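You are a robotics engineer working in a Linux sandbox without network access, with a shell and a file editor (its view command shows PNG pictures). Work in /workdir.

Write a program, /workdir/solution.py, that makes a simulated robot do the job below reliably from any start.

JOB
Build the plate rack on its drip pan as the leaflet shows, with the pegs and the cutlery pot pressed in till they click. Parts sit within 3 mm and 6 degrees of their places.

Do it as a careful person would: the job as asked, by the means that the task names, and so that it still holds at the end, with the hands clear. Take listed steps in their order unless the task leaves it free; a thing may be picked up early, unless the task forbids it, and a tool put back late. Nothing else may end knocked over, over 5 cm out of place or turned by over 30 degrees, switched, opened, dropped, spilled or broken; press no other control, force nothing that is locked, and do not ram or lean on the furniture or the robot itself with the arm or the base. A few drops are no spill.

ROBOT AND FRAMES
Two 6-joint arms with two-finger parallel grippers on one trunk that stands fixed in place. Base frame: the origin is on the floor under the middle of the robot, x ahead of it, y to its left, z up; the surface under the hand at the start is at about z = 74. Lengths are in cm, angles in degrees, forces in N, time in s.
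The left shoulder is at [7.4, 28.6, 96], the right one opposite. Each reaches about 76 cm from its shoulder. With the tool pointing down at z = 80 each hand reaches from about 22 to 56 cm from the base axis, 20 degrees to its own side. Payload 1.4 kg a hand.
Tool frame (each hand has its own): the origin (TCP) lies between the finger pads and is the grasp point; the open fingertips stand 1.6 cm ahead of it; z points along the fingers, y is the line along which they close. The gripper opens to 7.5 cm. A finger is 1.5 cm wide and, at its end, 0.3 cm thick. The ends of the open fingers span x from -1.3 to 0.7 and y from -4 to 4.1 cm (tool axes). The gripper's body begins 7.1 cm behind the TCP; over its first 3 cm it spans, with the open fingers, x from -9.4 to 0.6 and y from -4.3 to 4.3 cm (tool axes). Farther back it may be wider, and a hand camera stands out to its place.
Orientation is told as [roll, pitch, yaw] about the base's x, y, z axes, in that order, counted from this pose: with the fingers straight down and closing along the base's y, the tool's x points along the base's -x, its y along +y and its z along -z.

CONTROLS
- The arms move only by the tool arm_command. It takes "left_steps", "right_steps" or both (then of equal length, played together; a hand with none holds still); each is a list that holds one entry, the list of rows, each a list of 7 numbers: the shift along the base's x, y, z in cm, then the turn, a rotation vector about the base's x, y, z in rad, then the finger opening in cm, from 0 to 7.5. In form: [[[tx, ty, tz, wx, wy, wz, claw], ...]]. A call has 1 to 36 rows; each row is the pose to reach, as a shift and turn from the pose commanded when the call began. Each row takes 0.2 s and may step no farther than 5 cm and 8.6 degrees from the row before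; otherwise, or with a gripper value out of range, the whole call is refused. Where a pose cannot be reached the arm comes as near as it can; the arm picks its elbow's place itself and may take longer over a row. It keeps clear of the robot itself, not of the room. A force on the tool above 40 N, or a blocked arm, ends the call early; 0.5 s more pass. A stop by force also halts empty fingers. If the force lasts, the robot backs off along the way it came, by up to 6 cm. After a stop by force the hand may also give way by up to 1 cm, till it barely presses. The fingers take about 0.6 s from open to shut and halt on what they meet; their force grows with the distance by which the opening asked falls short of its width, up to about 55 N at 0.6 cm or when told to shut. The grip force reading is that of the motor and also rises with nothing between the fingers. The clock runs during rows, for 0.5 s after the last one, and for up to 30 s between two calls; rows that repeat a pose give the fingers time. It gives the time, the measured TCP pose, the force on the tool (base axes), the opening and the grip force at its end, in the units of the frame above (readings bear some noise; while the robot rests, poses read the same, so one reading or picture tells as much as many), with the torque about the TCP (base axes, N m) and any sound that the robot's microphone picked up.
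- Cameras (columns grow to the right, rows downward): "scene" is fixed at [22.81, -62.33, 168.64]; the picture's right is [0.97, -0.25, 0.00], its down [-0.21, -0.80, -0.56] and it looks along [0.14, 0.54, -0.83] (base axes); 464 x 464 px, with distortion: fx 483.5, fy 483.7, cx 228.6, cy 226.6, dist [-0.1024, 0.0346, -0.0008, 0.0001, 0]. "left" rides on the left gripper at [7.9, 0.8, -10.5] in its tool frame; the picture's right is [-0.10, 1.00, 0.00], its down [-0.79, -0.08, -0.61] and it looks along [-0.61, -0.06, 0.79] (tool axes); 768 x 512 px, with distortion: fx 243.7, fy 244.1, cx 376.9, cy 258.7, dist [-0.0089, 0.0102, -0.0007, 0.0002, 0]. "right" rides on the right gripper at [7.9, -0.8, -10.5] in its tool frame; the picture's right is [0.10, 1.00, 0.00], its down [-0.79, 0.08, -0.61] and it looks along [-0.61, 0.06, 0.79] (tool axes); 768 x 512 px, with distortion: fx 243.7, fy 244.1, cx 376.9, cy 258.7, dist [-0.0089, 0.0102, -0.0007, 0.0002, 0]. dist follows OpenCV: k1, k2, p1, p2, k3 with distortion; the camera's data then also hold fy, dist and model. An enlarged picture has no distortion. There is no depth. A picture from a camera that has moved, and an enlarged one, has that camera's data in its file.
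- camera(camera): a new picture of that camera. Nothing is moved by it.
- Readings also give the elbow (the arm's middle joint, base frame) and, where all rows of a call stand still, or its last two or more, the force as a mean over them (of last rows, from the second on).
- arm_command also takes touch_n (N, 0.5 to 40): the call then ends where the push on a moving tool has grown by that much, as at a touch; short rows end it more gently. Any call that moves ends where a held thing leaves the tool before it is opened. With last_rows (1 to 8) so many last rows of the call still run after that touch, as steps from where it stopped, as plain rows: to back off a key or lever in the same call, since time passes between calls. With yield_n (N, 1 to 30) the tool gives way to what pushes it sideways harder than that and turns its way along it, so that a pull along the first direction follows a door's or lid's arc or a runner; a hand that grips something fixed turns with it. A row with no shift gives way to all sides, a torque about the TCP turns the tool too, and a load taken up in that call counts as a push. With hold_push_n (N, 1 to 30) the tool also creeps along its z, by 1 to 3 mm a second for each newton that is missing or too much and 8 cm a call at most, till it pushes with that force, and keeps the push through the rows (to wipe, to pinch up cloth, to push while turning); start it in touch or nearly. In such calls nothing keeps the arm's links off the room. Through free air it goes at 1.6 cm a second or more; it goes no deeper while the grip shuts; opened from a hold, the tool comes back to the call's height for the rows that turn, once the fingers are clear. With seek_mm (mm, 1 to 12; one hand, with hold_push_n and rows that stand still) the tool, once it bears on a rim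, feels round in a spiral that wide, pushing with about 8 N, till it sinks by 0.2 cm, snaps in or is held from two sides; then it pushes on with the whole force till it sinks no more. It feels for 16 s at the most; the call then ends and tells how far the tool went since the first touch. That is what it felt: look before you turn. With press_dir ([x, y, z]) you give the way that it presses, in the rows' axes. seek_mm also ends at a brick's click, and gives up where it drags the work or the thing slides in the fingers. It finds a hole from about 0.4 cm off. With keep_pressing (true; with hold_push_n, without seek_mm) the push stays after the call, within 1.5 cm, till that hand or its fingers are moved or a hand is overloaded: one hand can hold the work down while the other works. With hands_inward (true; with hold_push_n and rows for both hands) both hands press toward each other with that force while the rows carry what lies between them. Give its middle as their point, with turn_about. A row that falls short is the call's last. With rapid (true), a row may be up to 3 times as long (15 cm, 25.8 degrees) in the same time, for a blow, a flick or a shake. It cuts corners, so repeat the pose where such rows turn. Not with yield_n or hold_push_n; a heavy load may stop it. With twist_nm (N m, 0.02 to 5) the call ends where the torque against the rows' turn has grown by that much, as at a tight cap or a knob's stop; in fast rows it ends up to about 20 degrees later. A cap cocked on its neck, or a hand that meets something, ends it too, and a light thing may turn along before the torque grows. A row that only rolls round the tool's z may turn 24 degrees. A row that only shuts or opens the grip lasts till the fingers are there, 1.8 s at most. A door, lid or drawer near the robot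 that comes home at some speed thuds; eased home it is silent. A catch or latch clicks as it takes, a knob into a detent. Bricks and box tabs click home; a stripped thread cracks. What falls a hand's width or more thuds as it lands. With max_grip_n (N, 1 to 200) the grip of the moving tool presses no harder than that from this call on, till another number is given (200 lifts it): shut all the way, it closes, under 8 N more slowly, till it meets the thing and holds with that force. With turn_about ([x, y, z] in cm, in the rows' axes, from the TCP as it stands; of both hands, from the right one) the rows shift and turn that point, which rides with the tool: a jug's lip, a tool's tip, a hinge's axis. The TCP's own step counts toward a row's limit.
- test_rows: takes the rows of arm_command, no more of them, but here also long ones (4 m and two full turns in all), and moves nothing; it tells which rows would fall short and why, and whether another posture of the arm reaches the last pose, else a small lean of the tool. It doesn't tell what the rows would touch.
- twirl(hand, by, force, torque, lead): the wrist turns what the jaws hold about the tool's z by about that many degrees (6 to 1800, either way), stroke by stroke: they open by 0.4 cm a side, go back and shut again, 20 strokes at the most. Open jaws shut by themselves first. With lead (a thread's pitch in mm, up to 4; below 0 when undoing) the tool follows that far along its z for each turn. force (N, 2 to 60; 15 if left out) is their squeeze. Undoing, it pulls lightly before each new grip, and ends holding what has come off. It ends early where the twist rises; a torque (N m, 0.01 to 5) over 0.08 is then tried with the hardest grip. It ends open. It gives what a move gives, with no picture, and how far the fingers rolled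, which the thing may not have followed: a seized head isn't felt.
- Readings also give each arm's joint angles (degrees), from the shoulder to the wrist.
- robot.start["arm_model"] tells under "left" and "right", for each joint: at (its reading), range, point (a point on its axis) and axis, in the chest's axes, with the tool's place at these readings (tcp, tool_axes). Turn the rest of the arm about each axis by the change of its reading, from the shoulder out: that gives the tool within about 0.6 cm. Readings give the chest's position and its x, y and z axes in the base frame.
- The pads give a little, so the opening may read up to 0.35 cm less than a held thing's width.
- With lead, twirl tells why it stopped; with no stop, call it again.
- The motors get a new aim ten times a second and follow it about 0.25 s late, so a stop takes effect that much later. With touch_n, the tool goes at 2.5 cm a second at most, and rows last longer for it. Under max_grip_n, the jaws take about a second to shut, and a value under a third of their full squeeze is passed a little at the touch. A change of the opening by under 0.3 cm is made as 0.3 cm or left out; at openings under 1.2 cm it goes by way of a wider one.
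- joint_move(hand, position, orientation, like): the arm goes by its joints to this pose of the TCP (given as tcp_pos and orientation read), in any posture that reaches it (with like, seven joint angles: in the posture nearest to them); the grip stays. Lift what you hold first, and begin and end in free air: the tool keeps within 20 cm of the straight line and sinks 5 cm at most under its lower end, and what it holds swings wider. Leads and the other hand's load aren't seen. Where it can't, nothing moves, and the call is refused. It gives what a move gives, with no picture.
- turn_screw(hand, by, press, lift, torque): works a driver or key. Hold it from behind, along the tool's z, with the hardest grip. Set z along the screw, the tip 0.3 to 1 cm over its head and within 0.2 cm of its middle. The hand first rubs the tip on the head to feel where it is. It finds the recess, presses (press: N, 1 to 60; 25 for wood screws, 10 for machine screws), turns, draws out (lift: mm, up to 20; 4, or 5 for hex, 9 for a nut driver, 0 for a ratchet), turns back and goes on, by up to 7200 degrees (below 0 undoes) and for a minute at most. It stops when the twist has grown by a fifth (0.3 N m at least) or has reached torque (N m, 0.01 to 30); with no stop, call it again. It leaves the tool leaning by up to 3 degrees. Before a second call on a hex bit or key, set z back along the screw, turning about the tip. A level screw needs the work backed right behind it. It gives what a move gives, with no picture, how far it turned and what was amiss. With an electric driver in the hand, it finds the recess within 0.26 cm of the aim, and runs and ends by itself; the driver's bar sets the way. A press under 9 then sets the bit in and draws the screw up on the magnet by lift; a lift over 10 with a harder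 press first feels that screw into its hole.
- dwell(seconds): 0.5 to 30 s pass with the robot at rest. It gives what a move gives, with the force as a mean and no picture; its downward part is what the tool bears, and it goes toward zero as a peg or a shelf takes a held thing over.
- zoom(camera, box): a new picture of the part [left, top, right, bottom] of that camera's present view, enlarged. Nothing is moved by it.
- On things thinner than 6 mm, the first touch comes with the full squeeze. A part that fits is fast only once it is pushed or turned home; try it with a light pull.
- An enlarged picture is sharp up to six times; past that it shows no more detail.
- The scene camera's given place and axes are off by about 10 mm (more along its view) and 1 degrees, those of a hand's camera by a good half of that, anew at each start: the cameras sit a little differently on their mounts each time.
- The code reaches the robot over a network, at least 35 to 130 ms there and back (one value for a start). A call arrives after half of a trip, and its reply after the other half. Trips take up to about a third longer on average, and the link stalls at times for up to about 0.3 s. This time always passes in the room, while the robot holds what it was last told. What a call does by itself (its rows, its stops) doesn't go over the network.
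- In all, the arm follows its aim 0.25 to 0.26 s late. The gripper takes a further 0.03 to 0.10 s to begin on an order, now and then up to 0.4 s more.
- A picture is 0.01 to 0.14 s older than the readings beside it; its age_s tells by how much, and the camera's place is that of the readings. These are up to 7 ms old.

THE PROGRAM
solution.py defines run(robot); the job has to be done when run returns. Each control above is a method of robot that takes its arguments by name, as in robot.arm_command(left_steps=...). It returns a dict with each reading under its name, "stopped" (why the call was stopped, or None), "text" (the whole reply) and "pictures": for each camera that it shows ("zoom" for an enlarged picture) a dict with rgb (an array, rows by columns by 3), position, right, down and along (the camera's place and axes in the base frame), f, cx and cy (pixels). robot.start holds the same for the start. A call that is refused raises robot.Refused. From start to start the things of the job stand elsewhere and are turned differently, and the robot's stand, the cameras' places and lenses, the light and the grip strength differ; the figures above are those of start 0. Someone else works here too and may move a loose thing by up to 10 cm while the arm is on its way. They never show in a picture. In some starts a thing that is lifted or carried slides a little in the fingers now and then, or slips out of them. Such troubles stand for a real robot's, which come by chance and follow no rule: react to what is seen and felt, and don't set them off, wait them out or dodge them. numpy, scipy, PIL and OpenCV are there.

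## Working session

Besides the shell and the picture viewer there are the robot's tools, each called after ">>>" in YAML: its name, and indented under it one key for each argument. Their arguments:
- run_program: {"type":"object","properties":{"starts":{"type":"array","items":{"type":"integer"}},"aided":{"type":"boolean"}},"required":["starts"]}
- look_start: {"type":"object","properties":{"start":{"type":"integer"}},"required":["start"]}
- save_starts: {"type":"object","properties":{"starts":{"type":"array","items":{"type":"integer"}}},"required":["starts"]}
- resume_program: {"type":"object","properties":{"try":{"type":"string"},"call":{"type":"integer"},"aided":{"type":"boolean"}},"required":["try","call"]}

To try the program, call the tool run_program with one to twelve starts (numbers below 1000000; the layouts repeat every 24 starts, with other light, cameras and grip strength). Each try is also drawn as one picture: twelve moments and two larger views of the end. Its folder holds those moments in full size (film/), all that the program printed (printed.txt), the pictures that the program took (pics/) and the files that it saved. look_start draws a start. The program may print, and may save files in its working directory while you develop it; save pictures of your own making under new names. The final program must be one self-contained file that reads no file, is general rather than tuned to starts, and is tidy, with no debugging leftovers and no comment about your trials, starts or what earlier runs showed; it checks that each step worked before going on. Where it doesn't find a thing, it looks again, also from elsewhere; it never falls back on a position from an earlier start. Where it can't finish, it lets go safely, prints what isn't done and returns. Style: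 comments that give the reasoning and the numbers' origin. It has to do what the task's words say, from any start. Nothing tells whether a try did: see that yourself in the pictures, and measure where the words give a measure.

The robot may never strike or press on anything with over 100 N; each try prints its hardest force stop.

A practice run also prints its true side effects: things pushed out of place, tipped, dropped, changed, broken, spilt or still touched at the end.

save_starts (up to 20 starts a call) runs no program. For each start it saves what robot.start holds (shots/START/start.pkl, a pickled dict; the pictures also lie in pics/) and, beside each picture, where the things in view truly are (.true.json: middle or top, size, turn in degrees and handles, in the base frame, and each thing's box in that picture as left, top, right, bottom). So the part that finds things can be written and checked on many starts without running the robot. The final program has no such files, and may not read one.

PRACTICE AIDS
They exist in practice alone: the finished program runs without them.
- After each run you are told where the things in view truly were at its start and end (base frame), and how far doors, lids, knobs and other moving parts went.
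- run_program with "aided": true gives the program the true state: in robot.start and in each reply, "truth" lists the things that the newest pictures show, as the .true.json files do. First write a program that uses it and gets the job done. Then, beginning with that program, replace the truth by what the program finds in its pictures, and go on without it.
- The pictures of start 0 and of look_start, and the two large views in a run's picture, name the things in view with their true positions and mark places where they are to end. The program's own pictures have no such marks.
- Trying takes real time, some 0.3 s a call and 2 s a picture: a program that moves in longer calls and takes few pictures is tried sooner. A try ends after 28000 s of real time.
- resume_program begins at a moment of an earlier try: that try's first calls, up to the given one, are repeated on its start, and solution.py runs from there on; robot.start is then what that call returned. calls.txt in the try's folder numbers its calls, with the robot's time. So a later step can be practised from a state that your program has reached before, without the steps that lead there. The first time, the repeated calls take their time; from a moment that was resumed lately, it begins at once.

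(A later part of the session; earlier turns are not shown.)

```bash
cd /workdir && sed -n 850,1320p solution.py
```

```text
# ---------------------------------------------------------------------------------------------
# One arm: its errors, its moves and its camera
# ---------------------------------------------------------------------------------------------

# The true pose differs from the read one by: joint offsets; a wobble of the joints that changes
# as they move; sag under weight; a step of the arm's base; and a step of the camera's mount.
# The priors are the task's figures, shared out as fits to pictures of the kit share them out.
OFFSETS, WOBBLE, SAG, BASE, MOUNT = slice(0, 6), slice(6, 12), slice(12, 19), slice(19, 25), slice(25, 31)
WOBBLE_SPREAD = np.radians([0.12, 0.1, 0.1, 0.15, 0.15, 0.15])
PLAY = math.radians(0.14)  # the first joint's wobble is its backlash, this much to either side
ARM_PRIOR = block_diag(np.diag(np.radians([0.8, 0.8, 0.8, 1.8, 2.2, 2.8]) ** 2), np.diag(WOBBLE_SPREAD ** 2),
                       np.diag(np.radians([0.1, 0.15, 0.4, 0.8, 0.2, 0.2, 0.2]) ** 2),
                       spread(0.5, (0.8, 1.0, 0)), spread(0.6, 0.6))
FULL_OPEN = 7.5
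BLOCKED = 20               # N; the task gives 2 to 15 for the friction that shows as a force in free air
# The joints are springs: N m per rad that they trail their aim, from the readings under a push.
STIFFNESS = np.degrees([2.0, 6.2, 7.0, 0.23, 0.18, 0.1])
# Parts of the camera's picture to enlarge: all that the gripper leaves free, and the work at the fingertips.
WIDE, CLOSE = [84, 0, 684, 400], [168, 0, 600, 288]
AFAR, AFAR_RAY = [276, 132, 492, 276], (0, -0.22, 1)  # the other hand's work, and that part's middle in the camera's axes


class Failed(Exception):
    """A step did not work out; the job looks again and tries anew."""


class Unreachable(Failed):
    """A move was not made, or not all of it, but nothing was touched."""


class Missing(Failed):
    """The places of these things are in doubt, and they have to be sought anew."""

    def __init__(self, things, why=None):
        super().__init__(why or "the " + " and the ".join(thing.kind for thing in things) + " did not show where expected")
        self.things = things


class Arm:
    def __init__(self, robot, side, world):
        self.robot, self.side, self.world = robot, side, world
        self.linkage = Linkage(robot.start["arm_model"][side], np.array(robot.start["chest position"]))
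        self.errors, self.slot, self.q = np.zeros(len(ARM_PRIOR)), None, np.zeros(6)
        self.load = np.zeros(6)  # N m on the joints from what the hand pushes on
        world.enter(self, ARM_PRIOR)
        self.take(robot.start)
        self.given_mount = inv(self.read) @ camera_pose(robot.start["pictures"][side])
        self.aim = self.read     # what the present command would read in free air, on average
        self.opening, self.clicks = FULL_OPEN, 0
        self.tried = []          # tool poses that were tried for the part in hand and have not served

    # -- From readings to true poses and back

    def sag_slopes(self, q):
        """Joint turns per sag number: four joints flex with their load, three lie on one side of their play."""
        torque = (self.linkage.weight_torques(q) + self.load)[..., None] * np.eye(6)
        return np.concatenate([torque[..., 1:5], np.tanh(torque[..., 3:] / 0.1)], -1)

    def joint_errors(self, q):
        return self.errors[OFFSETS] + self.errors[WOBBLE] + self.sag_slopes(q) @ self.errors[SAG]

    def amend(self, step):
        self.errors = self.errors + step
        self.stance = nudged(pose(self.linkage.base), self.errors[BASE]) @ pose(-self.linkage.base)
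        self.true_q = self.q + self.joint_errors(self.q)
        self.tool = self.stance @ self.linkage.chain(self.true_q)[0]

    @property
    def mount(self):
        return nudged(self.given_mount, self.errors[MOUNT])

    @property
    def eye(self):
        return self.tool @ self.mount

    @property
    def pose(self):
        return self.tool

    @property
    def shape(self):
        return Balls(hand_balls(self.width))

    def tool_slopes(self):
        jacobian, out = self.linkage.jacobian(self.true_q), np.zeros((6, len(self.errors)))
        out[:, OFFSETS] = out[:, WOBBLE] = jacobian
        out[:, SAG], out[:, BASE] = jacobian @ self.sag_slopes(self.q), carried(self.tool[:3, 3] - self.linkage.base)
        return out

    def mount_slopes(self):
        out = np.zeros((6, len(self.errors)))
        out[:, MOUNT] = in_axes(self.tool)
        return out

    def joints_for(self, tools):
        """The joint readings at which the tool truly has these poses."""
        q = self.linkage.joints(inv(self.stance) @ tools)
        return q - self.joint_errors(q - self.errors[OFFSETS])

    def tools_at(self, q):
        return self.stance @ self.linkage.chain(q + self.joint_errors(q))[0]

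    def rewobble(self, keep, fresh, mean):
        slot, step = self.slot[WOBBLE], np.zeros(len(self.errors))
        self.world.remap(slot, self.world.wide(slot, keep * np.eye(6)), np.diag(fresh ** 2))
        step[WOBBLE] = mean - self.errors[WOBBLE]
        self.amend(step)

    def unsettle(self, keep, size=1.0):
        """Part of the wobble is drawn anew, `size` times as wide as in free air."""
        self.rewobble(keep, math.sqrt(1 - keep ** 2) * size * WOBBLE_SPREAD, keep * self.errors[WOBBLE])

    def take(self, reply):
        orientation = Rotation.from_euler("xyz", reply[self.side + "_orientation"], degrees=True).as_matrix()
        self.read = pose(reply[self.side + "_tcp_pos"], orientation @ FINGERS_DOWN)
        self.width = reply[self.side + "_grip_width"]
        self.force = np.array(reply.get(self.side + "_mean force") or reply[self.side + "_ft_force"], float)
        turned, self.q = self.linkage.joints(self.read) - self.q, self.linkage.joints(self.read)
        # The wobble is mostly new after the joints have turned by 20 degrees.
        keep = np.full(6, 0.93 * math.exp(-norm(turned) / 0.35))
        fresh, mean = np.sqrt(1 - keep ** 2) * WOBBLE_SPREAD, keep * self.errors[WOBBLE]
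        # No weight loads the first joint, so in a slow turn its link stays put till the motor has crossed the play.
        left = self.errors[WOBBLE][0] - turned[0]
        keep[0], fresh[0], mean[0] = (0, WOBBLE_SPREAD[0], 0) if abs(turned[0]) > 12 * PLAY else (
            0.95 if abs(left) < PLAY else 0.3, 0.3 * PLAY, np.clip(left, -PLAY, PLAY))
        self.rewobble(keep, fresh, mean)

    # -- Moves

    def send(self, steps, opening=None, free=True):
        """Play steps from the commanded pose. Each move lands about 0.6 mm off by chance and keeps about
        half of the last one's miss, so a reading in free air counts for 0.6 in what the aim is taken to be."""
        self.opening = float(np.clip(self.opening if opening is None else opening, 0, FULL_OPEN))
        rows = [[*map(float, step), self.opening] for step in steps]
        reply = self.robot.arm_command(**{self.side + "_steps": [rows]})
        self.take(reply)
        miss, balked = gap(self.read, nudged(self.aim, steps[-1])), "out of reach" in reply["text"]
        self.aim = nudged(nudged(self.aim, steps[-1]), miss * (1 if reply["stopped"] or balked else 0.6 * free))
        self.clicks += any("heard" in line and ("snap" in line or "click" in line) for line in reply["text"].splitlines())
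        if reply["stopped"]:
            self.load = np.zeros(6)  # the robot has backed off
            raise Failed(f"the {self.side} arm stopped: {reply['stopped']}")
        if balked and norm(miss[:3]) > 0.5:
            raise Unreachable(f"the {self.side} arm fell short")

    def follow(self, legs, pace=3.5):
        """Go along legs of joint readings at up to `pace` cm a row. The arm lags a quarter of a
        second and would cut corners, so each leg starts and ends slowly."""
        poses = []
        for leg in [np.r_[[self.linkage.joints(self.aim)], legs[0][1:]], *legs[1:]]:
            tools = self.linkage.chain(leg)[0]
            steps = np.array([gap(b, a) for a, b in zip(tools, tools[1:])])
            run = np.r_[0, np.cumsum(np.maximum(norm(steps[:, :3]) / pace, norm(steps[:, 3:]) / 0.125))]
            speeds = np.minimum(1, np.arange(1, math.ceil(run[-1]) + 3) * 0.4)
            at = np.cumsum(np.minimum(speeds, speeds[::-1]))
            poses.extend(self.linkage.chain(np.array([np.interp(at * run[-1] / at[-1], run, q) for q in leg.T]).T)[0])
        start = self.aim
        for first in range(0, len(poses), 36):
            self.send([gap(tool, start) for tool in poses[first:first + 36]], free=first + 36 >= len(poses))
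            start = poses[first:first + 36][-1]

    def line(self, tool, pace=2.0):
        """Move the tool straight toward a true pose, as far as the joints allow. Tells whether they allow all of it."""
        step = gap(tool, self.tool)
        leg = self.joints_for(np.array([nudged(self.tool, step * part) for part in np.linspace(0, 1, 12)]))
        slack = self.linkage.slack(leg)
        count = np.cumprod(slack >= min(0.5, slack[0])).sum()
        if count > 1:
            self.follow([leg[:count]], pace)
        return count == len(leg)

    def steer(self, tool, free=True):
        """A short, slow step to a true pose, and a rest. The first joint's motor takes up its play where the
        link has to turn, and else waits in the middle of it. The aim allows for the springs' giving way to the load."""
        q = self.joints_for(tool)
        q[0] += self.errors[WOBBLE][0] + np.clip(3 * (q[0] - self.q[0]), -PLAY, PLAY)
        step = gap(self.linkage.chain(q - self.load / STIFFNESS)[0], self.aim)
        count = min(35, 2 + int(max(norm(step[:3]) / 0.5, norm(step[3:]) / 0.05)))
        self.send([step * part for part in [*np.linspace(0, 1, count + 1)[1:], 1]], free=free)
        if free and norm(self.force) > BLOCKED:
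            raise Failed(f"the {self.side} hand has met something")

    def settle(self, tool, within):
        """Bring the tool's point to within so many cm of its place, or as near as two steps get."""
        for _ in range(2):
            if norm(gap(tool, self.tool)[:3]) > within:
                self.steer(tool)

    def push(self, tool, force, through):
        """Hold the tool at its true pose against an upward force on the line through a point."""
        before, self.load = self.load, self.linkage.push_torques(self.q, force, through)
        try:
            self.steer(tool, free=False)
        except Unreachable:  # the aim did not get there, so the springs are at least as taut as before
            self.load, self.aim = before, self.linkage.chain(self.q - before / STIFFNESS)[0]
            raise

    def grip(self, opening):
        self.send([np.zeros(6)], opening, free=False)

    # -- The camera

    def picture(self, box):
        view = View(next(iter(self.robot.zoom(camera=self.side, box=box)["pictures"].values())), self.eye)
        view.arm, view.q = self, self.q
        return view


# ---------------------------------------------------------------------------------------------
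# Keeping clear
# ---------------------------------------------------------------------------------------------

FAR = 4.0         # cm of clearance beyond which more makes no difference
LINK = 4.0        # radius of the wrist's motors and the forearm
CRUISE = 8.0      # cm over the table: above anything that may lie there unnoticed


def link_points(linkage, tools):
    """For each tool pose, points in the wrist's motors and the forearm."""
    _, joint, axis = linkage.chain(linkage.joints(tools))
    return np.stack([joint[:, 4] + 7 * axis[:, 4], joint[:, 3], 0.8 * joint[:, 3] + 0.2 * joint[:, 2]], 1)


def arm_solid(arm, tool, opening):
    """An arm as something for the other one to keep clear of, with the pose of that solid."""
    links = apply(inv(tool), link_points(arm.linkage, tool[None])[0])
    return Balls(np.r_[hand_balls(opening), np.c_[links, [LINK] * len(links)]]), tool


def riding(tools, balls):
    """The middles of balls that ride with the tool, for each tool pose."""
    return balls[:, :3] @ np.swapaxes(tools[..., :3, :3], -1, -2) + tools[..., None, :3, 3]


def nearness(solid, tools, balls):
    """For each tool pose: how near the balls that ride with the tool come to the solid."""
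    def least(some):
        return (solid.distance(riding(some, balls).reshape(-1, 3)).reshape(len(some), -1) - balls[:, 3]).min(1)
    return piecewise(least, tools)


class Room:
    """A snapshot of what there is to run into: the table, and solids with their poses."""

    def __init__(self, solids):
        self.solids = [(solid, inv(frame)) for solid, frame in solids]

    def distance(self, points):
        flat = points.reshape(-1, 3)
        out = flat[:, 2] - TABLE_Z
        for solid, back in self.solids:
            local = apply(back, flat)
            near = np.flatnonzero(((local > solid.low - FAR - LINK) & (local < solid.high + FAR + LINK)).all(1))
            out[near] = np.minimum(out[near], solid.distance(local[near]))
        return out.reshape(points.shape[:-1])

    def clearance(self, arm, tools, balls):
        """For each tool pose: how near the balls or the arm's links come to anything."""
        links = self.distance(link_points(arm.linkage, tools)).min(1) - LINK
        return np.minimum(np.minimum(FAR, links), nearness(self, tools, balls))

    def route(self, arm, goal, balls):
        """Legs of joint readings from where the arm is to the goal: the shortest way, over a few
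        poses above and inward of both ends, that gains clearance and height as it leaves the ends."""
        def heights(tools):
            return (riding(tools, balls)[..., 2] - balls[:, 3]).min(1) - TABLE_Z

        ends = np.array([arm.tool, goal])
        vias = [ends]
        for end in [*ends, nudged(arm.tool, gap(goal, arm.tool) / 2)]:
            inward = unit((arm.linkage.base - end[:3, 3]) * [1, 1, 0])
            vias.append([pose(up * UP + back * inward) @ end for up in (2, 4, 8, 13, 19) for back in (0, 3, 7, 14)])
        vias.append([tool_pose(arm.linkage.base + yawed(way) @ [32, 0, 6], way, 25) for way in (-50, -25, 0, 25, 50)])
        tools = np.concatenate(vias)
        q, free = arm.joints_for(tools), self.clearance(arm, tools, balls)
        usable = (arm.linkage.slack(q) > 2) & (free > min(2.0, free[:2].min()) - 0.15)
        usable[:2] = True
        q, tools = q[usable], tools[usable]
        cost = cdist(tools[:, :3, 3], tools[:, :3, 3]) + 12 * cdist(q, q) + 6
        checked = {}
        while True:
            lengths, before = dijkstra(cost, indices=0, return_predecessors=True)
            hops, node = [], 1
            while node:
                hops, node = [(before[node], node)] + hops, before[node]
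            for a, b in hops:
                if (a, b) not in checked:
                    leg = np.linspace(q[a], q[b], int(cost[a, b] / 1.5))
                    along = arm.tools_at(leg)
                    away, clear = cdist(along[:, :3, 3], ends[:, :3, 3]), self.clearance(arm, along, balls)
                    lack = max((np.minimum(2.0, (free[:2] + 0.25 * away).min(1)) - clear).max(),
                               0.2 * (np.minimum(CRUISE, (heights(ends) + 0.5 * away).min(1)) - heights(along)).max())
                    checked[a, b] = leg, clear.min() > min(0.5, free[:2].min() - 0.3)
                    # A way that lacks some of the margin is a last resort, and one that touches is none.
                    if lack > 0.15 or not checked[a, b][1]:
                        cost[a, b] += 300 * lack + (0 if checked[a, b][1] else 1e5)
                        break
            else:
                if not all(checked[hop][1] for hop in hops):
                    raise Unreachable(f"the {arm.side} arm finds no free way")
                return [checked[hop][0] for hop in hops]


# ---------------------------------------------------------------------------------------------
# Ways to hold the parts, and to pass them from hand to hand
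# ---------------------------------------------------------------------------------------------

LIFT, BACK = 3.0, 7.0  # cm that a part rises to come free, and that the empty hand comes from along its fingers
HAND_OVER = 3.0        # what passing a part costs, in the units of the other costs
FORCES = (7, 13, 18, 22, 26, 30, 34)  # N to press with, one after the other; the task gives 6 to 30 for a push fit


class Handling:
    """How a kind of part is held: the least and the most that the fingers span on it, how much
    wider they open, the turns about its z that leave it looking the same, and the grasps. Each
    grasp is the tool's pose in the part's frame, with a cost for carrying and one for fitting."""

    def __init__(self, widths, spare, spins, grasps):
        self.widths, self.opening = widths, min(FULL_OPEN, max(widths) + spare)
        self.spins = np.array([pose(rotation=yawed(spin)) for spin in spins])
        self.grasps, self.carrying, self.fitting = (np.array(column) for column in zip(*grasps))

    def fills(self, width):
        """Whether the fingers may be holding such a part; the pads give by up to 0.35 cm."""
        return min(self.widths) - 0.5 < width < max(self.widths) + 0.3

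    def fits(self, grasp):
        """Whether the fingers come from far enough above the part to fit it."""
        return grasp[2, 2] < -0.3


def from_above(x, heading, lean, tips):
    """A tool pose over the point x of a part's length, with the fingertips' lowest corner at the height `tips`."""
    tilt = math.radians(lean)
    return tool_pose([x, 0, tips + 1.6 * math.cos(tilt) + 0.6 * abs(math.sin(tilt))], heading, lean)


def bar_grasps(reach):
    """Across the bar, with the fingertips 5 mm above its underside."""
    return [(from_above(x, heading, lean, 0.5), 0.02 * abs(lean - 10) + 0.012 * x * x, 0.01 * abs(lean - 10) + 0.05 * abs(x))
            for heading in (0, 180) for x in np.linspace(-reach, reach, 9) for lean in (-25, -12, 0, 10, 20, 30, 40, 48)]


def fallen_grasps(falls, xs):
    """For a bar that has rolled over, clear of any pins. The other hand has to take it over."""
    return [(inv(fall) @ from_above(x, heading, lean, 0.6), 1 + 0.02 * abs(lean - 10), np.inf)
            for fall in falls for heading in (0, 180) for x in xs for lean in (-12, 10, 35)]


def pin_grasps():
    """A foot that lies across the way of the arm, too far off for a steep hand or too near the chest, by a pin."""
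    return [(tool_pose([x, 0, FOOT[2] + 0.7], heading, lean) @ pose((-0.3, 0, -1.2)),
             2.0 + 0.02 * abs(lean) + 0.2 * abs(x), 1.0 + 0.1 * abs(x))
            for x in PIN_X for heading in (60, 90, 120) for lean in (-35, -22, -10, 5, 25, 35, 45)]


def upright_grasps(heights, leans):
    """From above. At a lean of 11 degrees the softest joint, the wrist's pitch, stands right over the push."""
    return [(tool_pose([0, 0, z], 0, lean), 0.15 * k, 0.02 * abs(lean - 15) + 0.0006 * (lean - 15) ** 2)
            for k, z in enumerate(heights) for lean in leans]


def side_grasps(heights, radius):
    """For a round part that lies, with the fingertips 2.5 mm above what it lies on or higher.
    They don't serve to press it home, so the other hand has to take it over."""
    tools = [(from_above(0, 0, lean, max(-1.6, 0.25 - radius)), 0.3 + 0.02 * abs(lean - 10)) for lean in (-15, 0, 15, 30, 42)]
    return [(pose(z * UP, turn([0, side * math.pi / 2, 0])) @ tool, cost, np.inf)
            for z in heights for side in (-1, 1) for tool, cost in tools]


BARS, ROUND = ("foot", "plain rail", "green rail"), range(0, 360, 10)
LEANS = (-12, 0, 15, 25, 33, 40, 46, 52, 57, 62)
HANDLING = {
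    "foot": Handling([2 * PIN_RADIUS, FOOT[1]], 1.8, (0, 180),
                     bar_grasps(8) + pin_grasps() + fallen_grasps(FOOT_FALLS, (-3.4, 3.4))),
    "plain rail": Handling(RAIL[1:], 1.8, (0, 180), bar_grasps(12) + fallen_grasps(RAIL_FALLS, (-5, 0, 5))),
    "green rail": Handling(RAIL[1:], 1.8, (0,), bar_grasps(12) + fallen_grasps(RAIL_FALLS, (-5, 0, 5))),
    "long peg": Handling([2 * PEG_RADIUS], 1.9, ROUND,
                         upright_grasps((7.5, 9.2), LEANS) + side_grasps((1.2, 2.6, 4.8, 7, 8.4, 9.8), PEG_RADIUS)),
    "short peg": Handling([2 * PEG_RADIUS, 2 * CAP_RADIUS], 1.7, ROUND,
                          upright_grasps([PEG_HEIGHT["short peg"] - CAP_HEIGHT / 2], LEANS)
                          + side_grasps((1.2, 3, 5.8), PEG_RADIUS)),
    "pot": Handling([2 * POT_RADIUS], 1.7, ROUND, upright_grasps((6.6, 7.6), LEANS[:7]) + side_grasps((2.2, 4, 6.5), POT_RADIUS)),
}


def backed(tools, distance):
    return tools @ pose(-distance * UP)


def strain(arm, tools, margin=1.0):
    """A cost for nearness to the joints' limits and for a bent wrist; inf where out of reach."""
    q = arm.joints_for(tools)
    slack = arm.linkage.slack(q)
    return np.where(slack > 4 * margin, 6 / np.maximum(slack, 3) + 0.3 * norm(q[..., 4:]), np.inf)


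def tightness(clearance):
    return np.where(clearance > 0.2, 0.3 / np.maximum(clearance, 0.2), np.inf)


def blindness(arm, tools, points):
    """A cost for the share of a part's points that the chest hides from the hand's camera; inf
    if it hides the table at the fingertips as they come in or when they are there."""
    eyes = (np.array([tools, backed(tools, BACK)]) @ arm.mount)[..., :3, 3]
    hidden = np.mean([CHEST.hides(np.tile(point - [1, 0, 1], (len(tools), 1)), eyes[0]) for point in points], 0)
    return np.where(np.any([CHEST.hides(tools[:, :3, 3] - [1.5, 0, 2.5], eye) for eye in eyes], 0), np.inf, 6 * hidden)


def pushing_aims(arm, tools, force, through):
    """The joint readings to command for a push. With a leaning hand they aim several cm beyond its pose."""
    q = arm.joints_for(tools)
    return q - arm.linkage.push_torques(q, force, through) / STIFFNESS


def feebleness(arm, tools, through):
    """A cost for each of the hardest pushes that the robot would decline, its aim being in the chest or out of range."""
    aims = np.array([pushing_aims(arm, tools, force, through) for force in FORCES[-3:]])
    free = np.array([nearness(CHEST, arm.linkage.chain(q)[0], hand_balls(FULL_OPEN)[-8:]) for q in aims])
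    return [8, 2, 0.5] @ ((free < 0.5) | (arm.linkage.slack(aims) < 0))


def stances(arm, room, kind, frame, grasps, margin=1.0, pressed=False, aside=0):
    """For each grasp of a part that rests at this pose: the cost of its best spin, and that spin.
    Plans keep the full margins, so that a grasp that turns out a little off still serves. With
    `aside` the open fingers come down that far off the part's middle, to miss something beside it."""
    how, centred = HANDLING[kind], frame @ HANDLING[kind].spins @ grasps[:, None]
    tools, hand = centred @ pose((0, aside, 0)), hand_balls(how.opening)
    passed = np.array([tools, raised(tools, LIFT / 2), raised(tools, LIFT), backed(tools, BACK / 2), backed(tools, BACK)])
    # The fingers must point down and close about level.
    cost, within = np.full(tools.shape[:2], np.inf), (tools[..., 2, 2] < -0.3) & (abs(tools[..., 2, 1]) < 0.5)
    cost[within] = strain(arm, passed[:, within], margin).max(0) + 3 * abs(tools[within][:, 2, 1])
    within = np.isfinite(cost)
    if within.any():
        free = room.clearance(arm, passed[:, within].reshape(-1, 4, 4), hand).reshape(len(passed), -1).min(0)
        shut = nearness(room, centred[within], hand_balls(max(how.widths) + 0.5))  # nothing else may get between the fingers
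        cost[within] += tightness(np.where(shut > 0.05, free, np.minimum(free, shut)) + 0.6 * (1 - margin))
        cost[within] += blindness(arm, tools[within], apply(frame, SHAPES[kind].balls()[::3, :3]))
        if pressed:
            cost[within] += feebleness(arm, tools[within], frame[:3, 3])
        for tried in arm.tried:  # what failed once is shunned, within about 2 cm and 12 degrees
            off = (tools[within] - tried)[:, :3] / [0.3, 0.3, 0.3, 2]
            cost[within] += 1.5 * np.exp(-(off ** 2).sum((1, 2)))
    return cost.min(1), how.spins[cost.argmin(1)]


def meeting_poses(arm):
    """Tool poses high over the middle of the table, in which an arm can offer a part."""
    side = math.copysign(1, arm.linkage.base[1])
    tools = np.array([tool_pose([x, 4 * side, z], -side * heading, lean) @ pose(rotation=yawed(roll))
                      for x, z in ((31, 100), (38, 102)) for heading in (20, 55, 90) for lean in (15, 40, 65, 90)
                      for roll in (-90, -45, 0, 45, 90)])
    cost = np.maximum(strain(arm, tools), strain(arm, backed(tools, BACK)))
    return tools[cost < 1.2], cost[cost < 1.2]


def takeovers(giver, taker, kind, grasp):
    """The giver holds a part by this grasp. For each meeting pose, and each grasp and spin of the
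    taker: the cost of taking it over there. Also returns the meeting poses."""
    how = HANDLING[kind]
    theirs, (meetings, cost) = how.spins @ how.grasps[:, None], meeting_poses(giver)
    hand, free = hand_balls(how.opening), np.full(theirs.shape[:2], FAR)
    hand = np.r_[hand, hand_balls(min(how.widths))[hand[:, 2] > -4]]
    for mine, other in ((0, 0), (0, 2), (2, 0), (0, BACK), (BACK, 0)):
        tools = inv(backed(grasp, mine)) @ backed(theirs[free > 0.5], other)
        free[free > 0.5] = np.minimum(free[free > 0.5], nearness(Balls(hand), tools, hand))
    out = cost[:, None, None] + 2 * tightness(free - 0.29) + HAND_OVER + how.carrying[:, None]
    for costs, meeting in zip(out, meetings):
        tools = meeting @ inv(grasp) @ theirs[np.isfinite(costs)]
        costs[np.isfinite(costs)] += np.maximum(strain(taker, tools), strain(taker, backed(tools, BACK)))
    return out, meetings
```

```bash
cd /workdir && sed -n 1320,1610p solution.py
```

```text
    return out, meetings


# ---------------------------------------------------------------------------------------------
# Finding a thing whose place is unknown
# ---------------------------------------------------------------------------------------------

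TABLE_LOW, TABLE_HIGH = np.array([8, -70]), np.array([82, 86])  # all that the arms can get at
PLAN_LEVEL, PLAN_SCALE = TABLE_Z + 1.8, 8  # plans are drawn for the height of a rail, at 8 pixels a cm
ON_SOMETHING = TABLE_Z + 0.4               # midway between the table and a board
RISES = np.arange(-0.4, 4.5, 0.6)          # cm from there to where a part's lower end may lie, up to the top of the rails
CLUTTER = 64                               # of 255: how well lines meet edges or ridges by chance
CONVINCING = 0.40                          # things rate 0.55 to 0.8 where they are, and mostly under 0.4 elsewhere
WORTH_A_LOOK = 0.33                        # or as little as this where they show poorly
BEYOND_DOUBT = 0.60                        # but up to this where another thing's edges run alike


def edge_cues(plan):
    return plan.edge_maps(4)


def ridge_cues(plan):
    """Like the edge maps: how much more orange each spot is than both its sides, 1.1 cm off. A peg is
    more so than the board by 7 or more in any light, and by 35 than the pan or the table."""
    tint, layers = cv2.GaussianBlur(plan.lab @ np.float32([0, 0.34, 0.94]) / LAB_UNIT, (0, 0), 2)[::2, ::2], []
    for angle in np.arange(EDGE_BINS) * math.pi / EDGE_BINS:
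        aside = 1.1 * PLAN_SCALE / 2 * np.array([math.sin(angle), math.cos(angle)])
        sides = [ndimage.shift(tint, sign * aside, order=1, mode="nearest") for sign in (-1, 1)]
        contrast = np.maximum(0, tint - np.maximum(*sides))
        layers.append(255 * contrast / (contrast + 5))
    return np.uint8(layers)


def dot_cues(plan):
    """How thickly small dark dots lie, for every fourth pixel: the pot is known by its holes."""
    light = cv2.GaussianBlur(plan.lab[..., 0] / LAB_UNIT, (0, 0), 0.7)
    xx, yy, xy = (cv2.Sobel(light, -1, *order, scale=0.25) for order in ((2, 0), (0, 2), (1, 1)))
    hollow = np.maximum(0, (xx + yy) / 2 - np.hypot((xx - yy) / 2, xy)) ** 2 * (plan.covered == 0)
    return cv2.GaussianBlur(hollow / (hollow + 4), (0, 0), 1.5 * PLAN_SCALE)[None, ::4, ::4]


class Look:
    """What a kind of thing is sought by: its resting poses, the likeliest first, and how unsure they are (in its
    own axes); the lines that show from above at one height, and the cues that they meet there; the turns
    that these lines cannot tell; the tilts (degrees) at which it may lie on other things; and whether it is green."""

    def __init__(self, rests, cov, rows, cues=edge_cues, turns=(0,), tilts=(), sweep=180, least=0.3, green=None):
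        self.rests, self.cov, self.rows, self.cues, self.green = rests, cov, rows, cues, green
        self.turns, self.tilts, self.sweep, self.least = turns, tilts, sweep, least


def top_rows(kind, z):
    rows = SHAPES[kind].outline(np.array([0, 0, 1000.0]))
    return rows[(abs(rows[:, 2] - z) < 0.01) & (abs(rows[:, 5]) < 0.1)]


def lying(radius, middle):
    """A round part on its side, with its axis along x and the point `middle` of that axis over the origin."""
    return pose((-middle, 0, ON_SOMETHING + radius), turn([0, math.pi / 2, 0]))


def leaning_pot(degrees):
    """The pot tilted so far from upright, with its middle over the origin and its stub or its rim lowest."""
    tilt = math.radians(degrees)
    under = POT_RADIUS * math.sin(tilt) + POT_HEIGHT / 2 * abs(math.cos(tilt))
    return pose((ON_SOMETHING + under) * UP, turn([0, tilt, 0])) @ pose(-POT_HEIGHT / 2 * UP)


def bar_look(kind, size, roll, falls, green=False):
    """A bar lies flat, or rolled by about `roll` degrees along the edge of a board, or as it has fallen."""
    rolled = [pose(1.5 * UP, turn([math.radians(side * roll), 0, 0])) @ pose(-1.5 * UP) for side in (0, -1, 1)]
    rests = [raised(rest, ON_SOMETHING) for rest in rolled + falls]
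    return Look(rests, spread(0.5, (0.4 * roll, 2, 2)), top_rows(kind, size[2]), turns=(0, 180) if green else (0,),
                tilts=(0, 4, -4, 8, -8, 13, -13, 20, -20), green=green)


def peg_look(wood):
    """By the length of its bare wood. It may lean on other things, or even have come to stand on its end."""
    return Look([lying(PEG_RADIUS, (wood - TENON) / 2)], spread((0.5, 0.4, 1.0), (4, 6, 0.1)),
                stroke([(0, 0, -TENON), (0, 0, wood)], (0, 1, 0)), ridge_cues,
                turns=(0, 180), tilts=(0, 7, -7, 14, -14, 22, -22, 32, -32, 45, -45, 60, -60, 75, -75, 90))


FLAT = spread((0.6, 0.6, 0.02), (0.02, 0.02, 2))
LOOKS = {
    "pan": Look([pose(TABLE_Z * UP)], FLAT, top_rows("pan", PAN_RIM)),
    "stand": Look([pose(TABLE_Z * UP)], FLAT, top_rows("stand", BOARD[2]), sweep=360),
    "foot": bar_look("foot", FOOT, 22, FOOT_FALLS),
    "plain rail": bar_look("plain rail", RAIL, 16, RAIL_FALLS),
    "green rail": bar_look("plain rail", RAIL, 16, RAIL_FALLS, green=True),
    "long peg": peg_look(PEG_HEIGHT["long peg"]),
    "short peg": peg_look(PEG_HEIGHT["short peg"] - CAP_HEIGHT),
    "pot": Look([leaning_pot(tilt) for tilt in (90, 30, 65, 175, 115, 10, 145)], spread(0.8, (12, 8, 0.1)), None, dot_cues,
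                turns=range(0, 360, 20), least=0.07),
}


def plan_of(view, solids, cues):
    """The view as from a camera in the same place that looks straight down, so that a flat outline
    looks alike wherever it lies. The known solids are masked, except the flat ones that others lie on."""
    foot = view.eye[:2, 3]
    low, high = np.maximum(TABLE_LOW, foot.round() - 48), np.minimum(TABLE_HIGH, foot.round() + 48)
    x, y = np.meshgrid(np.arange(low[0], high[0], 1 / PLAN_SCALE), np.arange(high[1], low[1], -1 / PLAN_SCALE))
    pixels = view.project(np.dstack([x, y, 0 * x + PLAN_LEVEL]))
    plan = View({"rgb": view.sample(pixels, view.rgb), "f": PLAN_SCALE * (view.eye[2, 3] - PLAN_LEVEL),
                 "cx": PLAN_SCALE * (foot[0] - low[0]), "cy": PLAN_SCALE * (high[1] - foot[1])},
                pose(view.eye[:3, 3], np.diag([1, -1, -1])))
    plan.faint, plan.covered = view.faint, np.uint8(~view.shows(pixels))
    corners = np.array(list(itertools.product((-1, 1), repeat=3)))
    for shape, frame in solids:
        for middle, half in zip(shape.middles, shape.halves):
            points = np.minimum(apply(frame, middle + corners * (half + 0.15)), [np.inf, np.inf, view.eye[2, 3] - 8])
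            if half[2] > 0.5:
                cv2.fillConvexPoly(plan.covered, cv2.convexHull(plan.project(points).astype(np.int32)), 1)
    plan.cues = cues(plan)
    plan.rgb = plan.lab = plan.edges = None  # some twenty plans are kept at once
    return plan


def line_scores(look, plan, yaws):
    """How well the lines meet their cues, for each yaw and every fourth pixel. What is masked gets
    the score of plain clutter, so that a thing is neither lost nor made up there."""
    pad, (height, width) = 25 * PLAN_SCALE // 2, plan.cues.shape[1:]
    maps = np.pad(np.where(plan.covered[::2, ::2], np.uint8(CLUTTER), plan.cues), ((0, 0), (pad, pad), (pad, pad)),
                  constant_values=CLUTTER)
    rows = look.rows[::len(look.rows) // 110 + 1]
    scores = np.zeros((len(yaws), height // 2, width // 2), np.float32)
    for score, yaw in zip(scores, yaws):
        at, normal, _, _ = plan.lay_out(rows, pose((*plan.eye[:2, 3], 0), yawed(yaw)) @ look.rests[0])
        for layer, (x, y) in zip(edge_bins(normal), np.round((at - plan.centre) / 2).astype(int).clip(-pad, pad) + pad):
            score += maps[layer, y:y + height:2, x:x + width:2]
    return scores / (255 * len(rows))


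def is_green(view, points):
    """By their hue: bare wood has 70 to 100 degrees in Lab, the green rail about 175."""
    pixels = view.project(points)
    shown = view.shows(pixels)
    return shown.any() and (yaw_of(np.median(view.sample(pixels[:, None], view.lab)[shown, 0, 1:], 0)) - 45) % 360 > 90


def sightings(look, view, plan):
    """The eight best spots in the view's plan, as scores and poses on the floor."""
    yaws = np.arange(0, look.sweep, 3.0)
    scores = plan.cues if look.rows is None else line_scores(look, plan, yaws)
    level = apply(look.rests[0], (0, 0, 0) if look.rows is None else look.rows[0, :3])[2]
    peaks = np.argwhere((scores == ndimage.maximum_filter(scores, (7, 5, 5), mode="wrap")) & (scores > look.least))
    spots = [(scores[k, y, x], pose((*plan.on_level((4 * x + 0.5, 4 * y + 0.5), level)[:2], 0), yawed(yaws[k])))
             for k, y, x in peaks[np.argsort(-scores[tuple(peaks.T)])[:60]]]
    top = np.linspace((-9, -0.7, level), (9, 0.7, level), 40)
    return [(score, spot) for score, spot in spots if look.green in (None, is_green(view, apply(spot, top)))][:8]


def cue_scores(look, frames, plans):
    """For each of the poses, by how much the look's lines meet their cues better than clutter does, over all the plans."""
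    rows = look.rows[::len(look.rows) // 45 + 1]
    points, ahead = riding(frames, rows), riding(frames, rows[:, :3] + 0.1 * rows[:, 3:6])
    met, count = 0, 1.5  # what shows in few views scores less
    for plan in plans:
        at = plan.project(points)
        layers = edge_bins((plan.project(ahead) - at).reshape(-1, 2)[:, ::-1] * [1, -1]).reshape(at.shape[:2])
        weight = plan.shows(at) * min(1, 40 / norm(plan.eye[:3, 3] - points[0].mean(0))) ** 2  # far views are blurred
        x, y = np.moveaxis(at.clip(0, plan.size - 1).astype(int) // 2, -1, 0)
        met, count = met + (weight * (plan.cues[layers, y, x] - float(CLUTTER))).mean(1), count + weight.mean(1)
    return met / count / 255


def lifted(look, spot, eye, plans):
    """One view can't tell how high a sighting lies or how it slopes, so it is slid and tilted along
    the eye's lines of sight. Returns the best score over all the plans, and the spot that has it."""
    points, along = apply(look.rests[0], look.rows[:, :3]), spot[:3, 0]
    level, middle = points[0, 2], apply(spot, points[0, 2] * UP)
    sight = (eye - middle) / (eye - middle)[2]
    upward, moves = sight - (sight @ along) * along, np.array(list(itertools.product(RISES, np.radians(look.tilts))))
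    ways = unit(np.outer(np.cos(moves[:, 1]), along) + np.outer(np.sin(moves[:, 1]), upward))
    rises = moves[:, 0] + abs(ways[:, 2]) * points[:, 0].max()
    spots = np.array([aligned(pose(middle + rise * sight, yawed(yaw_of(way))), 0, way) @ pose(-level * UP)
                      for rise, way in zip(rises, ways)])
    scores = cue_scores(look, spots @ look.rests[0], plans) - abs(moves) @ [0.008, 0.08]  # low and flat is the likeliest
    return scores.max(), spots[scores.argmax()]


def replay(views):
    """Each view in turn, while its arm is thought of as being where it took it."""
    for view in views:
        arm, now = view.arm, view.arm.q
        arm.q = view.q
        arm.unsettle(0)
        view.eye = arm.eye
        yield view
        arm.q = now
        arm.unsettle(0)


def can_lie(world, thing, room):
    """Nothing lies inside a fixture, passes through another part, or floats higher than a board would hold it."""
    balls = thing.shape.balls()
    points = apply(thing.frame, balls[:, :3])
    parts = [other for other in world.things if other is not thing and other.kind in HANDLING and thing.kind in HANDLING]
    return (room.distance(apply(thing.frame, 0.6 * thing.shape.middles[:1]))[0] > -0.1
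            and all(part.shape.distance(apply(inv(part.pose), points)).min() > 0 for part in parts)
            and (room.distance(points - (BOARD[2] + 0.7) * UP) < balls[:, 3]).any())


def rating(world, thing, views, room):
    """Fit the thing in the first view and, if it shows there, in the next three. Tells how well its outline
    and its marks meet edges. It rates lower if little of it shows, or far off its sighting; the other views have to agree."""
    if not all([world.see(thing, view, firm=True) for view in replay(views[:1])]):
        return 0
    first = thing.last_fit
    fits = [(True, first)] + [(world.see(thing, view, firm=True), thing.last_fit) for view in replay(views[1:4])]
    if not can_lie(world, thing, room):
        return 0
    met, marked = np.hstack([[fit.met, fit.marked] for _, fit in fits if fit])
    marked = marked if marked.any() else 1 - marked
    value = math.sqrt(met.sum() / (len(met) + 30) * (met @ marked) / (marked.sum() + 10)) - 0.002 * first.surprise
    if value > WORTH_A_LOOK:
        fits += [(world.see(thing, view, firm=True), thing.last_fit) for view in replay(views[4:])]
    return value * (np.mean([shown for shown, fit in fits if fit]) > 0.45)


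def candidates(look, views, plans):
    """Distinct spots, the likeliest first, each with the view that showed it and the others, the nearest first."""
    seen = [(*(lifted(look, spot, plan.eye[:3, 3], plans) if look.tilts else (score, spot)), view)
            for view, plan in zip(views, plans) for score, spot in sightings(look, view, plan)]
    taken = []
    for _, spot, view in sorted(seen, key=lambda sighting: -sighting[0]):
        middle = apply(spot, PLAN_LEVEL * UP)
        if sum(norm(middle - other) < 2.5 and abs(way @ spot[:3, 1]) < 0.12 for other, way in taken) < 2:
            taken.append((middle, spot[:3, 0]))
            yield spot, sorted(views, key=lambda other: (other is not view, not other.shows(other.project(middle), 20),
                                                         norm(other.eye[:3, 3] - middle)))


def find(world, thing, views, solids):
    """Enter the thing where the views show its kind best, among the known solids; tells whether they do show it."""
    look, before, last = LOOKS[thing.kind], world.state(), thing.frame
    plans = [plan_of(view, solids, look.cues) for view in replay(views)]
    spots, best, state = list(itertools.islice(candidates(look, views, plans), 12)), 0, None

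    def ratings(frame, order):
        """A round part's sighting is rough and its first fits may still be on their way, so it gets a second round."""
        for share in (1, 0.25):
            world.revert(before)
            thing.frame = frame
            world.enter(thing, share * (in_axes(frame) @ look.cov @ in_axes(frame).T + spread((0.5, 0.5, 0), 0)))
            value, frame = rating(world, thing, order, Room(solids)), thing.frame
            if value and "peg" in thing.kind:  # any two edges pass for its outline, but only its own colour ends where it does
                colour = cue_scores(look, np.array([frame @ pose(z * UP) for z in (0, -11, 11)]), plans)
                value += 0.3 * (colour[0] - colour[1:].max())
            if thing.kind in BARS and frame[2, 2] < -0.7:  # a top with its holes unseen would pass for an underside
                value *= 0.85
            yield value
            if value < WORTH_A_LOOK or not thing.is_round:
                break

    for rest in look.rests:
        for count, ((spot, order), yaw) in enumerate(itertools.product(spots, look.turns), 1):
            for value in ratings(spot @ pose(rotation=yawed(yaw)) @ rest, order):
                # What was moved or has fallen is mostly near by, and a place that proved false will not do better now.
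                trust = value * (1 if last is None else 1 - 0.002 * norm((thing.frame - last)[:2, 3]))
                trust *= 0.85 ** sum(norm(thing.frame[:3, 3] - point) < 11 for point in thing.given_up)
                if value > (CONVINCING if thing.searches < 3 else WORTH_A_LOOK) and trust > best:
                    best, state = trust, world.state()
            if best > CONVINCING and count >= 6 and yaw == look.turns[-1]:
                break
        if best > BEYOND_DOUBT:
            break
    thing.frame = last
    world.revert(state or before)
    return state is not None


def agreement(world, views):
    """How many outline points of all the known things meet edges in the views."""
    return sum(thing.last_fit.score for view in replay(views) for thing in world.things if world.see(thing, view, firm=True))


def review(world, views):
    """Go over the views twice more with open mind. The first of them were read with the arms' errors
    still unknown, and an edge that was mistaken then would otherwise hold the filter off the truth."""
    for _ in range(2):
        for arm in {view.arm for view in views}:
            joints = arm.slot[:MOUNT.start]
            world.cov[np.ix_(joints, joints)] += ARM_PRIOR[:MOUNT.start, :MOUNT.start] / 4
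        for thing in world.things:
            world.loosen([thing], LOOKS[thing.kind].cov / 4)
        for view in replay(views):
            for thing in world.things:
                world.see(thing, view, firm=True)
```

```bash
cd /workdir && sed -n 1610,1895p solution.py
```

```text
# ---------------------------------------------------------------------------------------------
# The two arms at the table: looking, travelling, taking and passing things
# ---------------------------------------------------------------------------------------------

LEAFLET = Shape(plain=[((-30, 5, 16), (54, 10, 34))])  # with room for its spread, in a frame that leans back
LEAFLET_AT = pose((0, 20, 0), turn([-0.38, 0, 0]))     # from the peg stand
# Moves that may have gone unseen: of a part between the pads (tool axes), and of one that lies about.
# A thing that was moved farther than that counts as missing and is sought anew.
SLIDE = spread((0.6, 0.05, 0.6), (0.5, 5, 0.5))
NUDGE = spread((0.4, 0.4, 0.05), (0.3, 0.3, 2))
# Poses, in a thing's own frame, at which it looks much the same: a hole or a pin farther on, or end for end.
BY_HOLES = [pose((x, 0, 0)) for x in (-9.75, -4.75, 4.75, 9.75)]
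LOOKALIKES = {"foot": [pose((x, 0, 0)) for x in PIN_X[::2]], "plain rail": BY_HOLES,
              "green rail": BY_HOLES + [pose(rotation=yawed(180))], "pan": BY_HOLES[1:3] + [pose((0, y, 0)) for y in PIN_X[::2]],
              "pot": [pose(POT_HEIGHT * UP, turn([math.pi, 0, 0]))],
              **{kind: [pose((height - less) * UP, turn([math.pi, 0, 0])) for less in (0, TENON)]
                 for kind, height in PEG_HEIGHT.items()}}
# Places to look from, mirrored for the two arms: degrees inward about the shoulder, radius, height,
# lean, and degrees that the camera glances inward. Each spot of the table shows from two or more.
STATIONS = [(35, 27, 100, 12, 0), (45, 30, 93, 20, -30), (40, 35, 101, 25, 20), (35, 24, 97, -12, 0), (15, 35, 101, 25, -25),
            (5, 27, 100, 12, 0), (-10, 22, 97, -12, 0), (-15, 35, 101, 25, 25), (-40, 35, 101, 25, 0), (-45, 24, 97, -5, 0)]


def between_pads(thing, cov):
    """A covariance in the axes of the tool that holds the thing, put into the thing's own."""
    return in_axes(thing.frame).T @ cov @ in_axes(thing.frame)


def shifts(reach, step):
    """A square grid of shifts on the table, the shortest first."""
    return sorted(itertools.product(range(-reach, reach + 1, step), repeat=2), key=norm)


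def framing(thing):
    return WIDE if thing.kind in BARS else CLOSE


class Bench:
    def __init__(self, robot):
        self.world = World()
        self.arms = [Arm(robot, side, self.world) for side in ("left", "right")]
        self.pan, self.stand, self.pot = Thing("pan"), Thing("stand"), Thing("pot")
        self.kit = [self.pan, self.stand, *map(Thing, ("green rail", "plain rail", "plain rail", "foot", "foot")), self.pot]
        self.view, self.surveys = None, 0

    def other(self, arm):
        return self.arms[arm is self.arms[0]]

    def held(self, arm):
        return next((thing for thing in self.world.things if thing.holder is arm), None)

    def solids(self, things):
        """Those of the things that stand on the table, with their poses; and the leaflet and the robot's chest."""
        standing = [thing for thing in things if thing.frame is not None and not thing.holder]
        leaflet = [(LEAFLET, self.stand.frame @ LEAFLET_AT)] if self.stand in standing else []
        return [(thing.shape, thing.frame) for thing in standing] + leaflet + [(CHEST, pose())]

    def room(self, *solids, without=None):
        """All that is in the way, with any further solids. A fixture that is being sought still counts where it was."""
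        things = dict.fromkeys([*self.world.things, self.stand, self.pan, *self.pan.riders])
        return Room([*solids, *self.solids(thing for thing in things if thing is not without)])

    def surroundings(self, arm):
        """The room with the other arm in it, and the balls of this hand and its load."""
        other, load, balls = self.other(arm), self.held(arm), hand_balls(max(arm.width, arm.opening))
        if load:
            own = load.shape.balls()
            balls = np.r_[balls, np.c_[apply(load.frame, own[:, :3]), own[:, 3]]]
        return self.room(arm_solid(other, other.tool, other.width)), balls

    def travel(self, arm, goal, pace=3.5):
        room, balls = self.surroundings(arm)
        arm.follow(room.route(arm, goal, balls), pace)

    def reaches(self, arm, goal):
        """Travel to a pose that the job can do without, and tell whether the arm got there."""
        try:
            self.travel(arm, goal)
        except Unreachable:
            return False
        return True

    def first_free(self, arm, tools, wanted):
        """The first of the tool poses that is in reach and has the wanted clearance, or None."""
        (room, balls), tools = self.surroundings(arm), np.array(tools)
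        good = np.isfinite(strain(arm, tools)) & (room.clearance(arm, tools, balls) > wanted)
        return tools[good.argmax()] if good.any() else None

    def park(self, arm):
        way = math.copysign(55, arm.linkage.base[1])
        goal = tool_pose(arm.linkage.base + yawed(way) @ [27, 0, 3], way, 10)
        if norm(gap(goal, arm.tool)) > 6:
            self.travel(arm, goal)

    # -- Looking

    def look(self, arm, box, watched=(), fingers=False):
        """Take a picture and learn from all that shows in it; returns what did. The rack and the fixtures come
        first, as they tell where the camera is. The watched things and the hand's own load may have moved a little."""
        world, load, astray = self.world, self.held(arm), {thing: NUDGE for thing in watched}
        if load and not HANDLING[load.kind].fills(arm.width):
            raise Missing([load])
        self.view = view = arm.picture(box)
        if fingers:
            world.see_fingers(view)
        view.cover_gripper(arm.mount, arm.width, 0.2)
        order, seen = world.things, []
        for thing in order:
            thing.last_fit = None
            if thing is load or thing.holder and thing in watched:
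                astray[thing] = between_pads(thing, SLIDE)
        # One part of the rack may show a single edge and be fitted to the wrong one, so first all count together.
        if self.pan in order and self.pan.riders:
            if world.see(self.pan, view, astray.pop(self.pan, None), self.pan.riders):
                seen.append(self.pan)
            else:
                order = [thing for thing in order if thing not in (self.pan, *self.pan.riders)]
        first = [*reversed(self.pan.riders), self.pan, self.stand]
        order.sort(key=lambda thing: first.index(thing) if thing in first else len(first) + bool(thing.holder))
        seen += [thing for thing in order if world.see(thing, view, astray.get(thing))]
        view.eye = arm.eye
        return seen

    def confirm(self, arm, box, *things):
        """Look, and if need be again with less trust in the arm, before giving up on the things' places."""
        for box in (box, WIDE):
            seen = self.look(arm, box, things)
            if all(thing in seen for thing in things):
                return
            arm.unsettle(0.3, 3)
        raise Missing([thing for thing in things if thing not in seen])

    def rule_out_lookalikes(self, thing):
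        lookalikes = [other for other in LOOKALIKES[thing.kind] if (thing.frame @ other)[2, 2] > -0.9]  # none on its head
        if lookalikes and self.world.swap_if_better(thing, self.view, lookalikes):
            raise Failed(f"the {thing.kind} lies otherwise than it seemed")

    def lose(self, thing):
        thing.searches = 0
        if thing.kind in HANDLING and not thing.holder:
            thing.given_up = thing.given_up + [thing.frame[:3, 3]]
        for member in (thing, *thing.riders):
            self.world.forget(member)

    def survey(self):
        """Look at all of the table, each time from slightly other places. Returns the views,
        and gives up on the places of the things that mostly didn't show where they should."""
        views, verdicts, aside = [], {thing: [] for thing in self.world.things}, (0, 9, -9)[self.surveys % 3]
        for arm in self.arms:
            self.park(self.other(arm))
            inward = -math.copysign(1, arm.linkage.base[1])
            arm.opening = arm.opening if self.held(arm) else FULL_OPEN
            for count, (azimuth, radius, z, lean, glance) in enumerate(STATIONS):
                x, y, _ = arm.linkage.base + yawed(inward * (azimuth + aside)) @ [radius + abs(aside) / 3, 0, 0]
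                tool = self.first_free(arm, [tool_pose([x, y, z + up], inward * (azimuth + glance), lean) for up in (0, 4)], 2.5)
                if tool is not None and self.reaches(arm, tool):
                    seen = self.look(arm, WIDE, fingers=not self.surveys and count < 3)
                    views.append(self.view)
                    for thing in verdicts:
                        verdicts[thing] += [thing in seen] if thing.last_fit and not thing.holder else []
        self.surveys += 1
        for thing, shown in verdicts.items():
            if len(shown) > 2 and np.mean(shown) < 0.3 and thing in self.world.things:
                self.lose(thing)
        return views

    # -- Taking and passing

    def close_on(self, arm, thing, grasp, lying=True):
        """From back along the fingers, go in by sight and shut them on the thing."""
        how = HANDLING[thing.kind]
        arm.opening = how.opening
        arm.tried.append(thing.frame @ grasp)
        self.travel(arm, backed(thing.frame @ grasp, BACK))
        self.confirm(arm, WIDE, thing)
        if lying:
            self.rule_out_lookalikes(thing)
            # A bar that was moved along its length still meets most of its old outline, but not its marks.
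            if thing.kind in BARS and norm(thing.last_fit.step[:3]) > 0.4 and thing.quality(thing.last_fit) < PLAIN:
                raise Missing([thing])
        arm.settle(backed(thing.frame @ grasp, BACK), 0.4)
        if not arm.line(thing.frame @ grasp):
            raise Failed(f"the {thing.kind} is out of the {arm.side} arm's reach")
        self.look(arm, framing(thing), [thing])
        if thing.last_fit and min(thing.last_fit.support, 2 * thing.last_fit.marks) < ENOUGH:  # here the fingers shade its marks
            self.confirm(arm, WIDE, thing)
        arm.settle(thing.frame @ grasp, 0.17)
        arm.grip(0)
        if not how.fills(arm.width):
            raise Missing([thing])

    def take(self, arm, thing):
        """The thing now rides with the hand. The pads have centred it and squared it to themselves."""
        self.world.hand_over(thing, arm)
        self.world.loosen([thing], between_pads(thing, spread((0.08, 0.45, 0.08), (2, 0.7, 2))))

    def pick(self, arm, thing, grasp):
        self.park(self.other(arm))
        self.close_on(arm, thing, grasp)
        thing.origin = thing.frame
        self.take(arm, thing)
        arm.line(raised(arm.tool, LIFT))
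        self.confirm(arm, framing(thing), thing)

    def pass_over(self, thing, meeting, grasp):
        giver, taker = thing.holder, self.other(thing.holder)
        self.travel(giver, meeting)
        self.confirm(giver, framing(thing), thing)
        self.world.hand_over(thing, None)
        try:
            self.close_on(taker, thing, grasp, lying=False)
        except Failed:
            self.world.hand_over(thing, giver)
            raise
        self.take(taker, thing)
        giver.grip(HANDLING[thing.kind].opening)
        giver.line(backed(giver.tool, BACK))
        self.park(giver)
        self.confirm(taker, framing(thing), thing)

    def descend(self, thing, frame, reach):
        """Aim the held thing at a pose and then ever lower, by `reach` at most, till it is held up: till
        the arm trails by more than friction explains, or pushes. A harder push would bend the wrist."""
        arm, idle = thing.holder, thing.holder.force[2]
        for depth in np.arange(0, reach, 0.33):
            arm.steer(raised(frame, -depth) @ inv(thing.frame), free=False)
            trail, push = thing.pose[2, 3] - frame[2, 3] + depth, arm.force[2] - idle
            if trail > 0.75 or push > 7 or trail > 0.45 and push > 3:
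                break
        arm.unsettle(0.5, 2)
        self.world.loosen([thing], between_pads(thing, spread(0.03, 0.2)))

    def let_go(self, thing):
        arm = thing.holder
        if norm(gap(arm.aim, arm.read)[:3]) > 0.25:
            arm.steer(arm.tool, free=False)  # a hand that still pushes would drop as it opens
        self.world.hand_over(thing, None)
        self.world.loosen([thing], spread(0.12, 1))
        arm.grip(HANDLING[thing.kind].opening)
        arm.unsettle(0, 1.5)
        arm.line(backed(arm.tool, BACK))

    def set_down(self, thing):
        """Put a held thing back where it was taken from, or else on the nearest free spot."""
        arm, balls = thing.holder, thing.shape.balls()
        if thing.collar is not None and thing.origin[2, 2] > 0.9:
            thing.origin = self.stand.frame @ thing.collar
        lowest = (apply(thing.pose, balls[:, :3])[:, 2] - balls[:, 3]).min()
        spots = [pose((x, y, TABLE_Z - lowest)) @ thing.pose for x, y in shifts(20, 4)]
        # The table is known to reach as far toward the robot as the peg board does.
        spots = [spot for spot in spots if apply(inv(self.stand.frame) @ spot, balls[:, :3])[:, 1].min() > 4 - BOARD[1] / 2]
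        tools = raised(np.array([*thing.origin @ HANDLING[thing.kind].spins, *spots]), LIFT) @ inv(thing.frame)
        tool = self.first_free(arm, tools, 1.0)
        if tool is None:
            raise Failed(f"there is no room to set the {thing.kind} down")
        # Looks shift all that is known together, so the spot is kept in the frame of the stand.
        over = inv(self.stand.frame) @ raised(tool, 1.8 - LIFT) @ thing.frame
        self.travel(arm, tool)
        for _ in range(2):
            self.look(arm, framing(thing))
            arm.settle(self.stand.frame @ over @ inv(thing.frame), 0.08)
        self.descend(thing, self.stand.frame @ over, 3)
        self.let_go(thing)

    def onward(self, giver, kind, grasp, finish, again):
        """The best way to pass a part to the other hand, and if need be and `again` back once more,
        given each arm's cost to finish with each grasp: its cost, meeting pose and the taker's grasp."""
        how, taker = HANDLING[kind], self.other(giver)
        cost, meetings = takeovers(giver, taker, kind, grasp)
        least, rest = cost.min((0, 2)), finish[taker].copy()
        if again and np.isinf(least + rest).all():
            for k in np.argsort(least)[:min(8, np.isfinite(least).sum())]:
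                rest[k] = self.onward(taker, kind, how.grasps[k], finish, False)[0]
        cost += rest[:, None]
        for m, k, s in zip(*np.unravel_index(np.argsort(cost, None)[:min(30, np.isfinite(cost).sum())], cost.shape)):
            frame, theirs = meetings[m] @ inv(grasp), how.spins[s] @ how.grasps[k]
            tools = np.array([frame @ theirs, backed(frame @ theirs, BACK), meetings[m], backed(meetings[m], BACK)])
            room, hand = self.room(arm_solid(giver, meetings[m], how.opening)), hand_balls(how.opening)
            if (room.clearance(taker, tools[:2], hand).min() > 0.3 and self.room().clearance(giver, tools[2:], hand).min() > 2
                    and self.room().distance(np.r_[riding(tools[0], hand), apply(frame, SHAPES[kind].balls()[:, :3])]).min() > 4):
                return cost[m, k, s], meetings[m], theirs
        return np.inf, None, None
```

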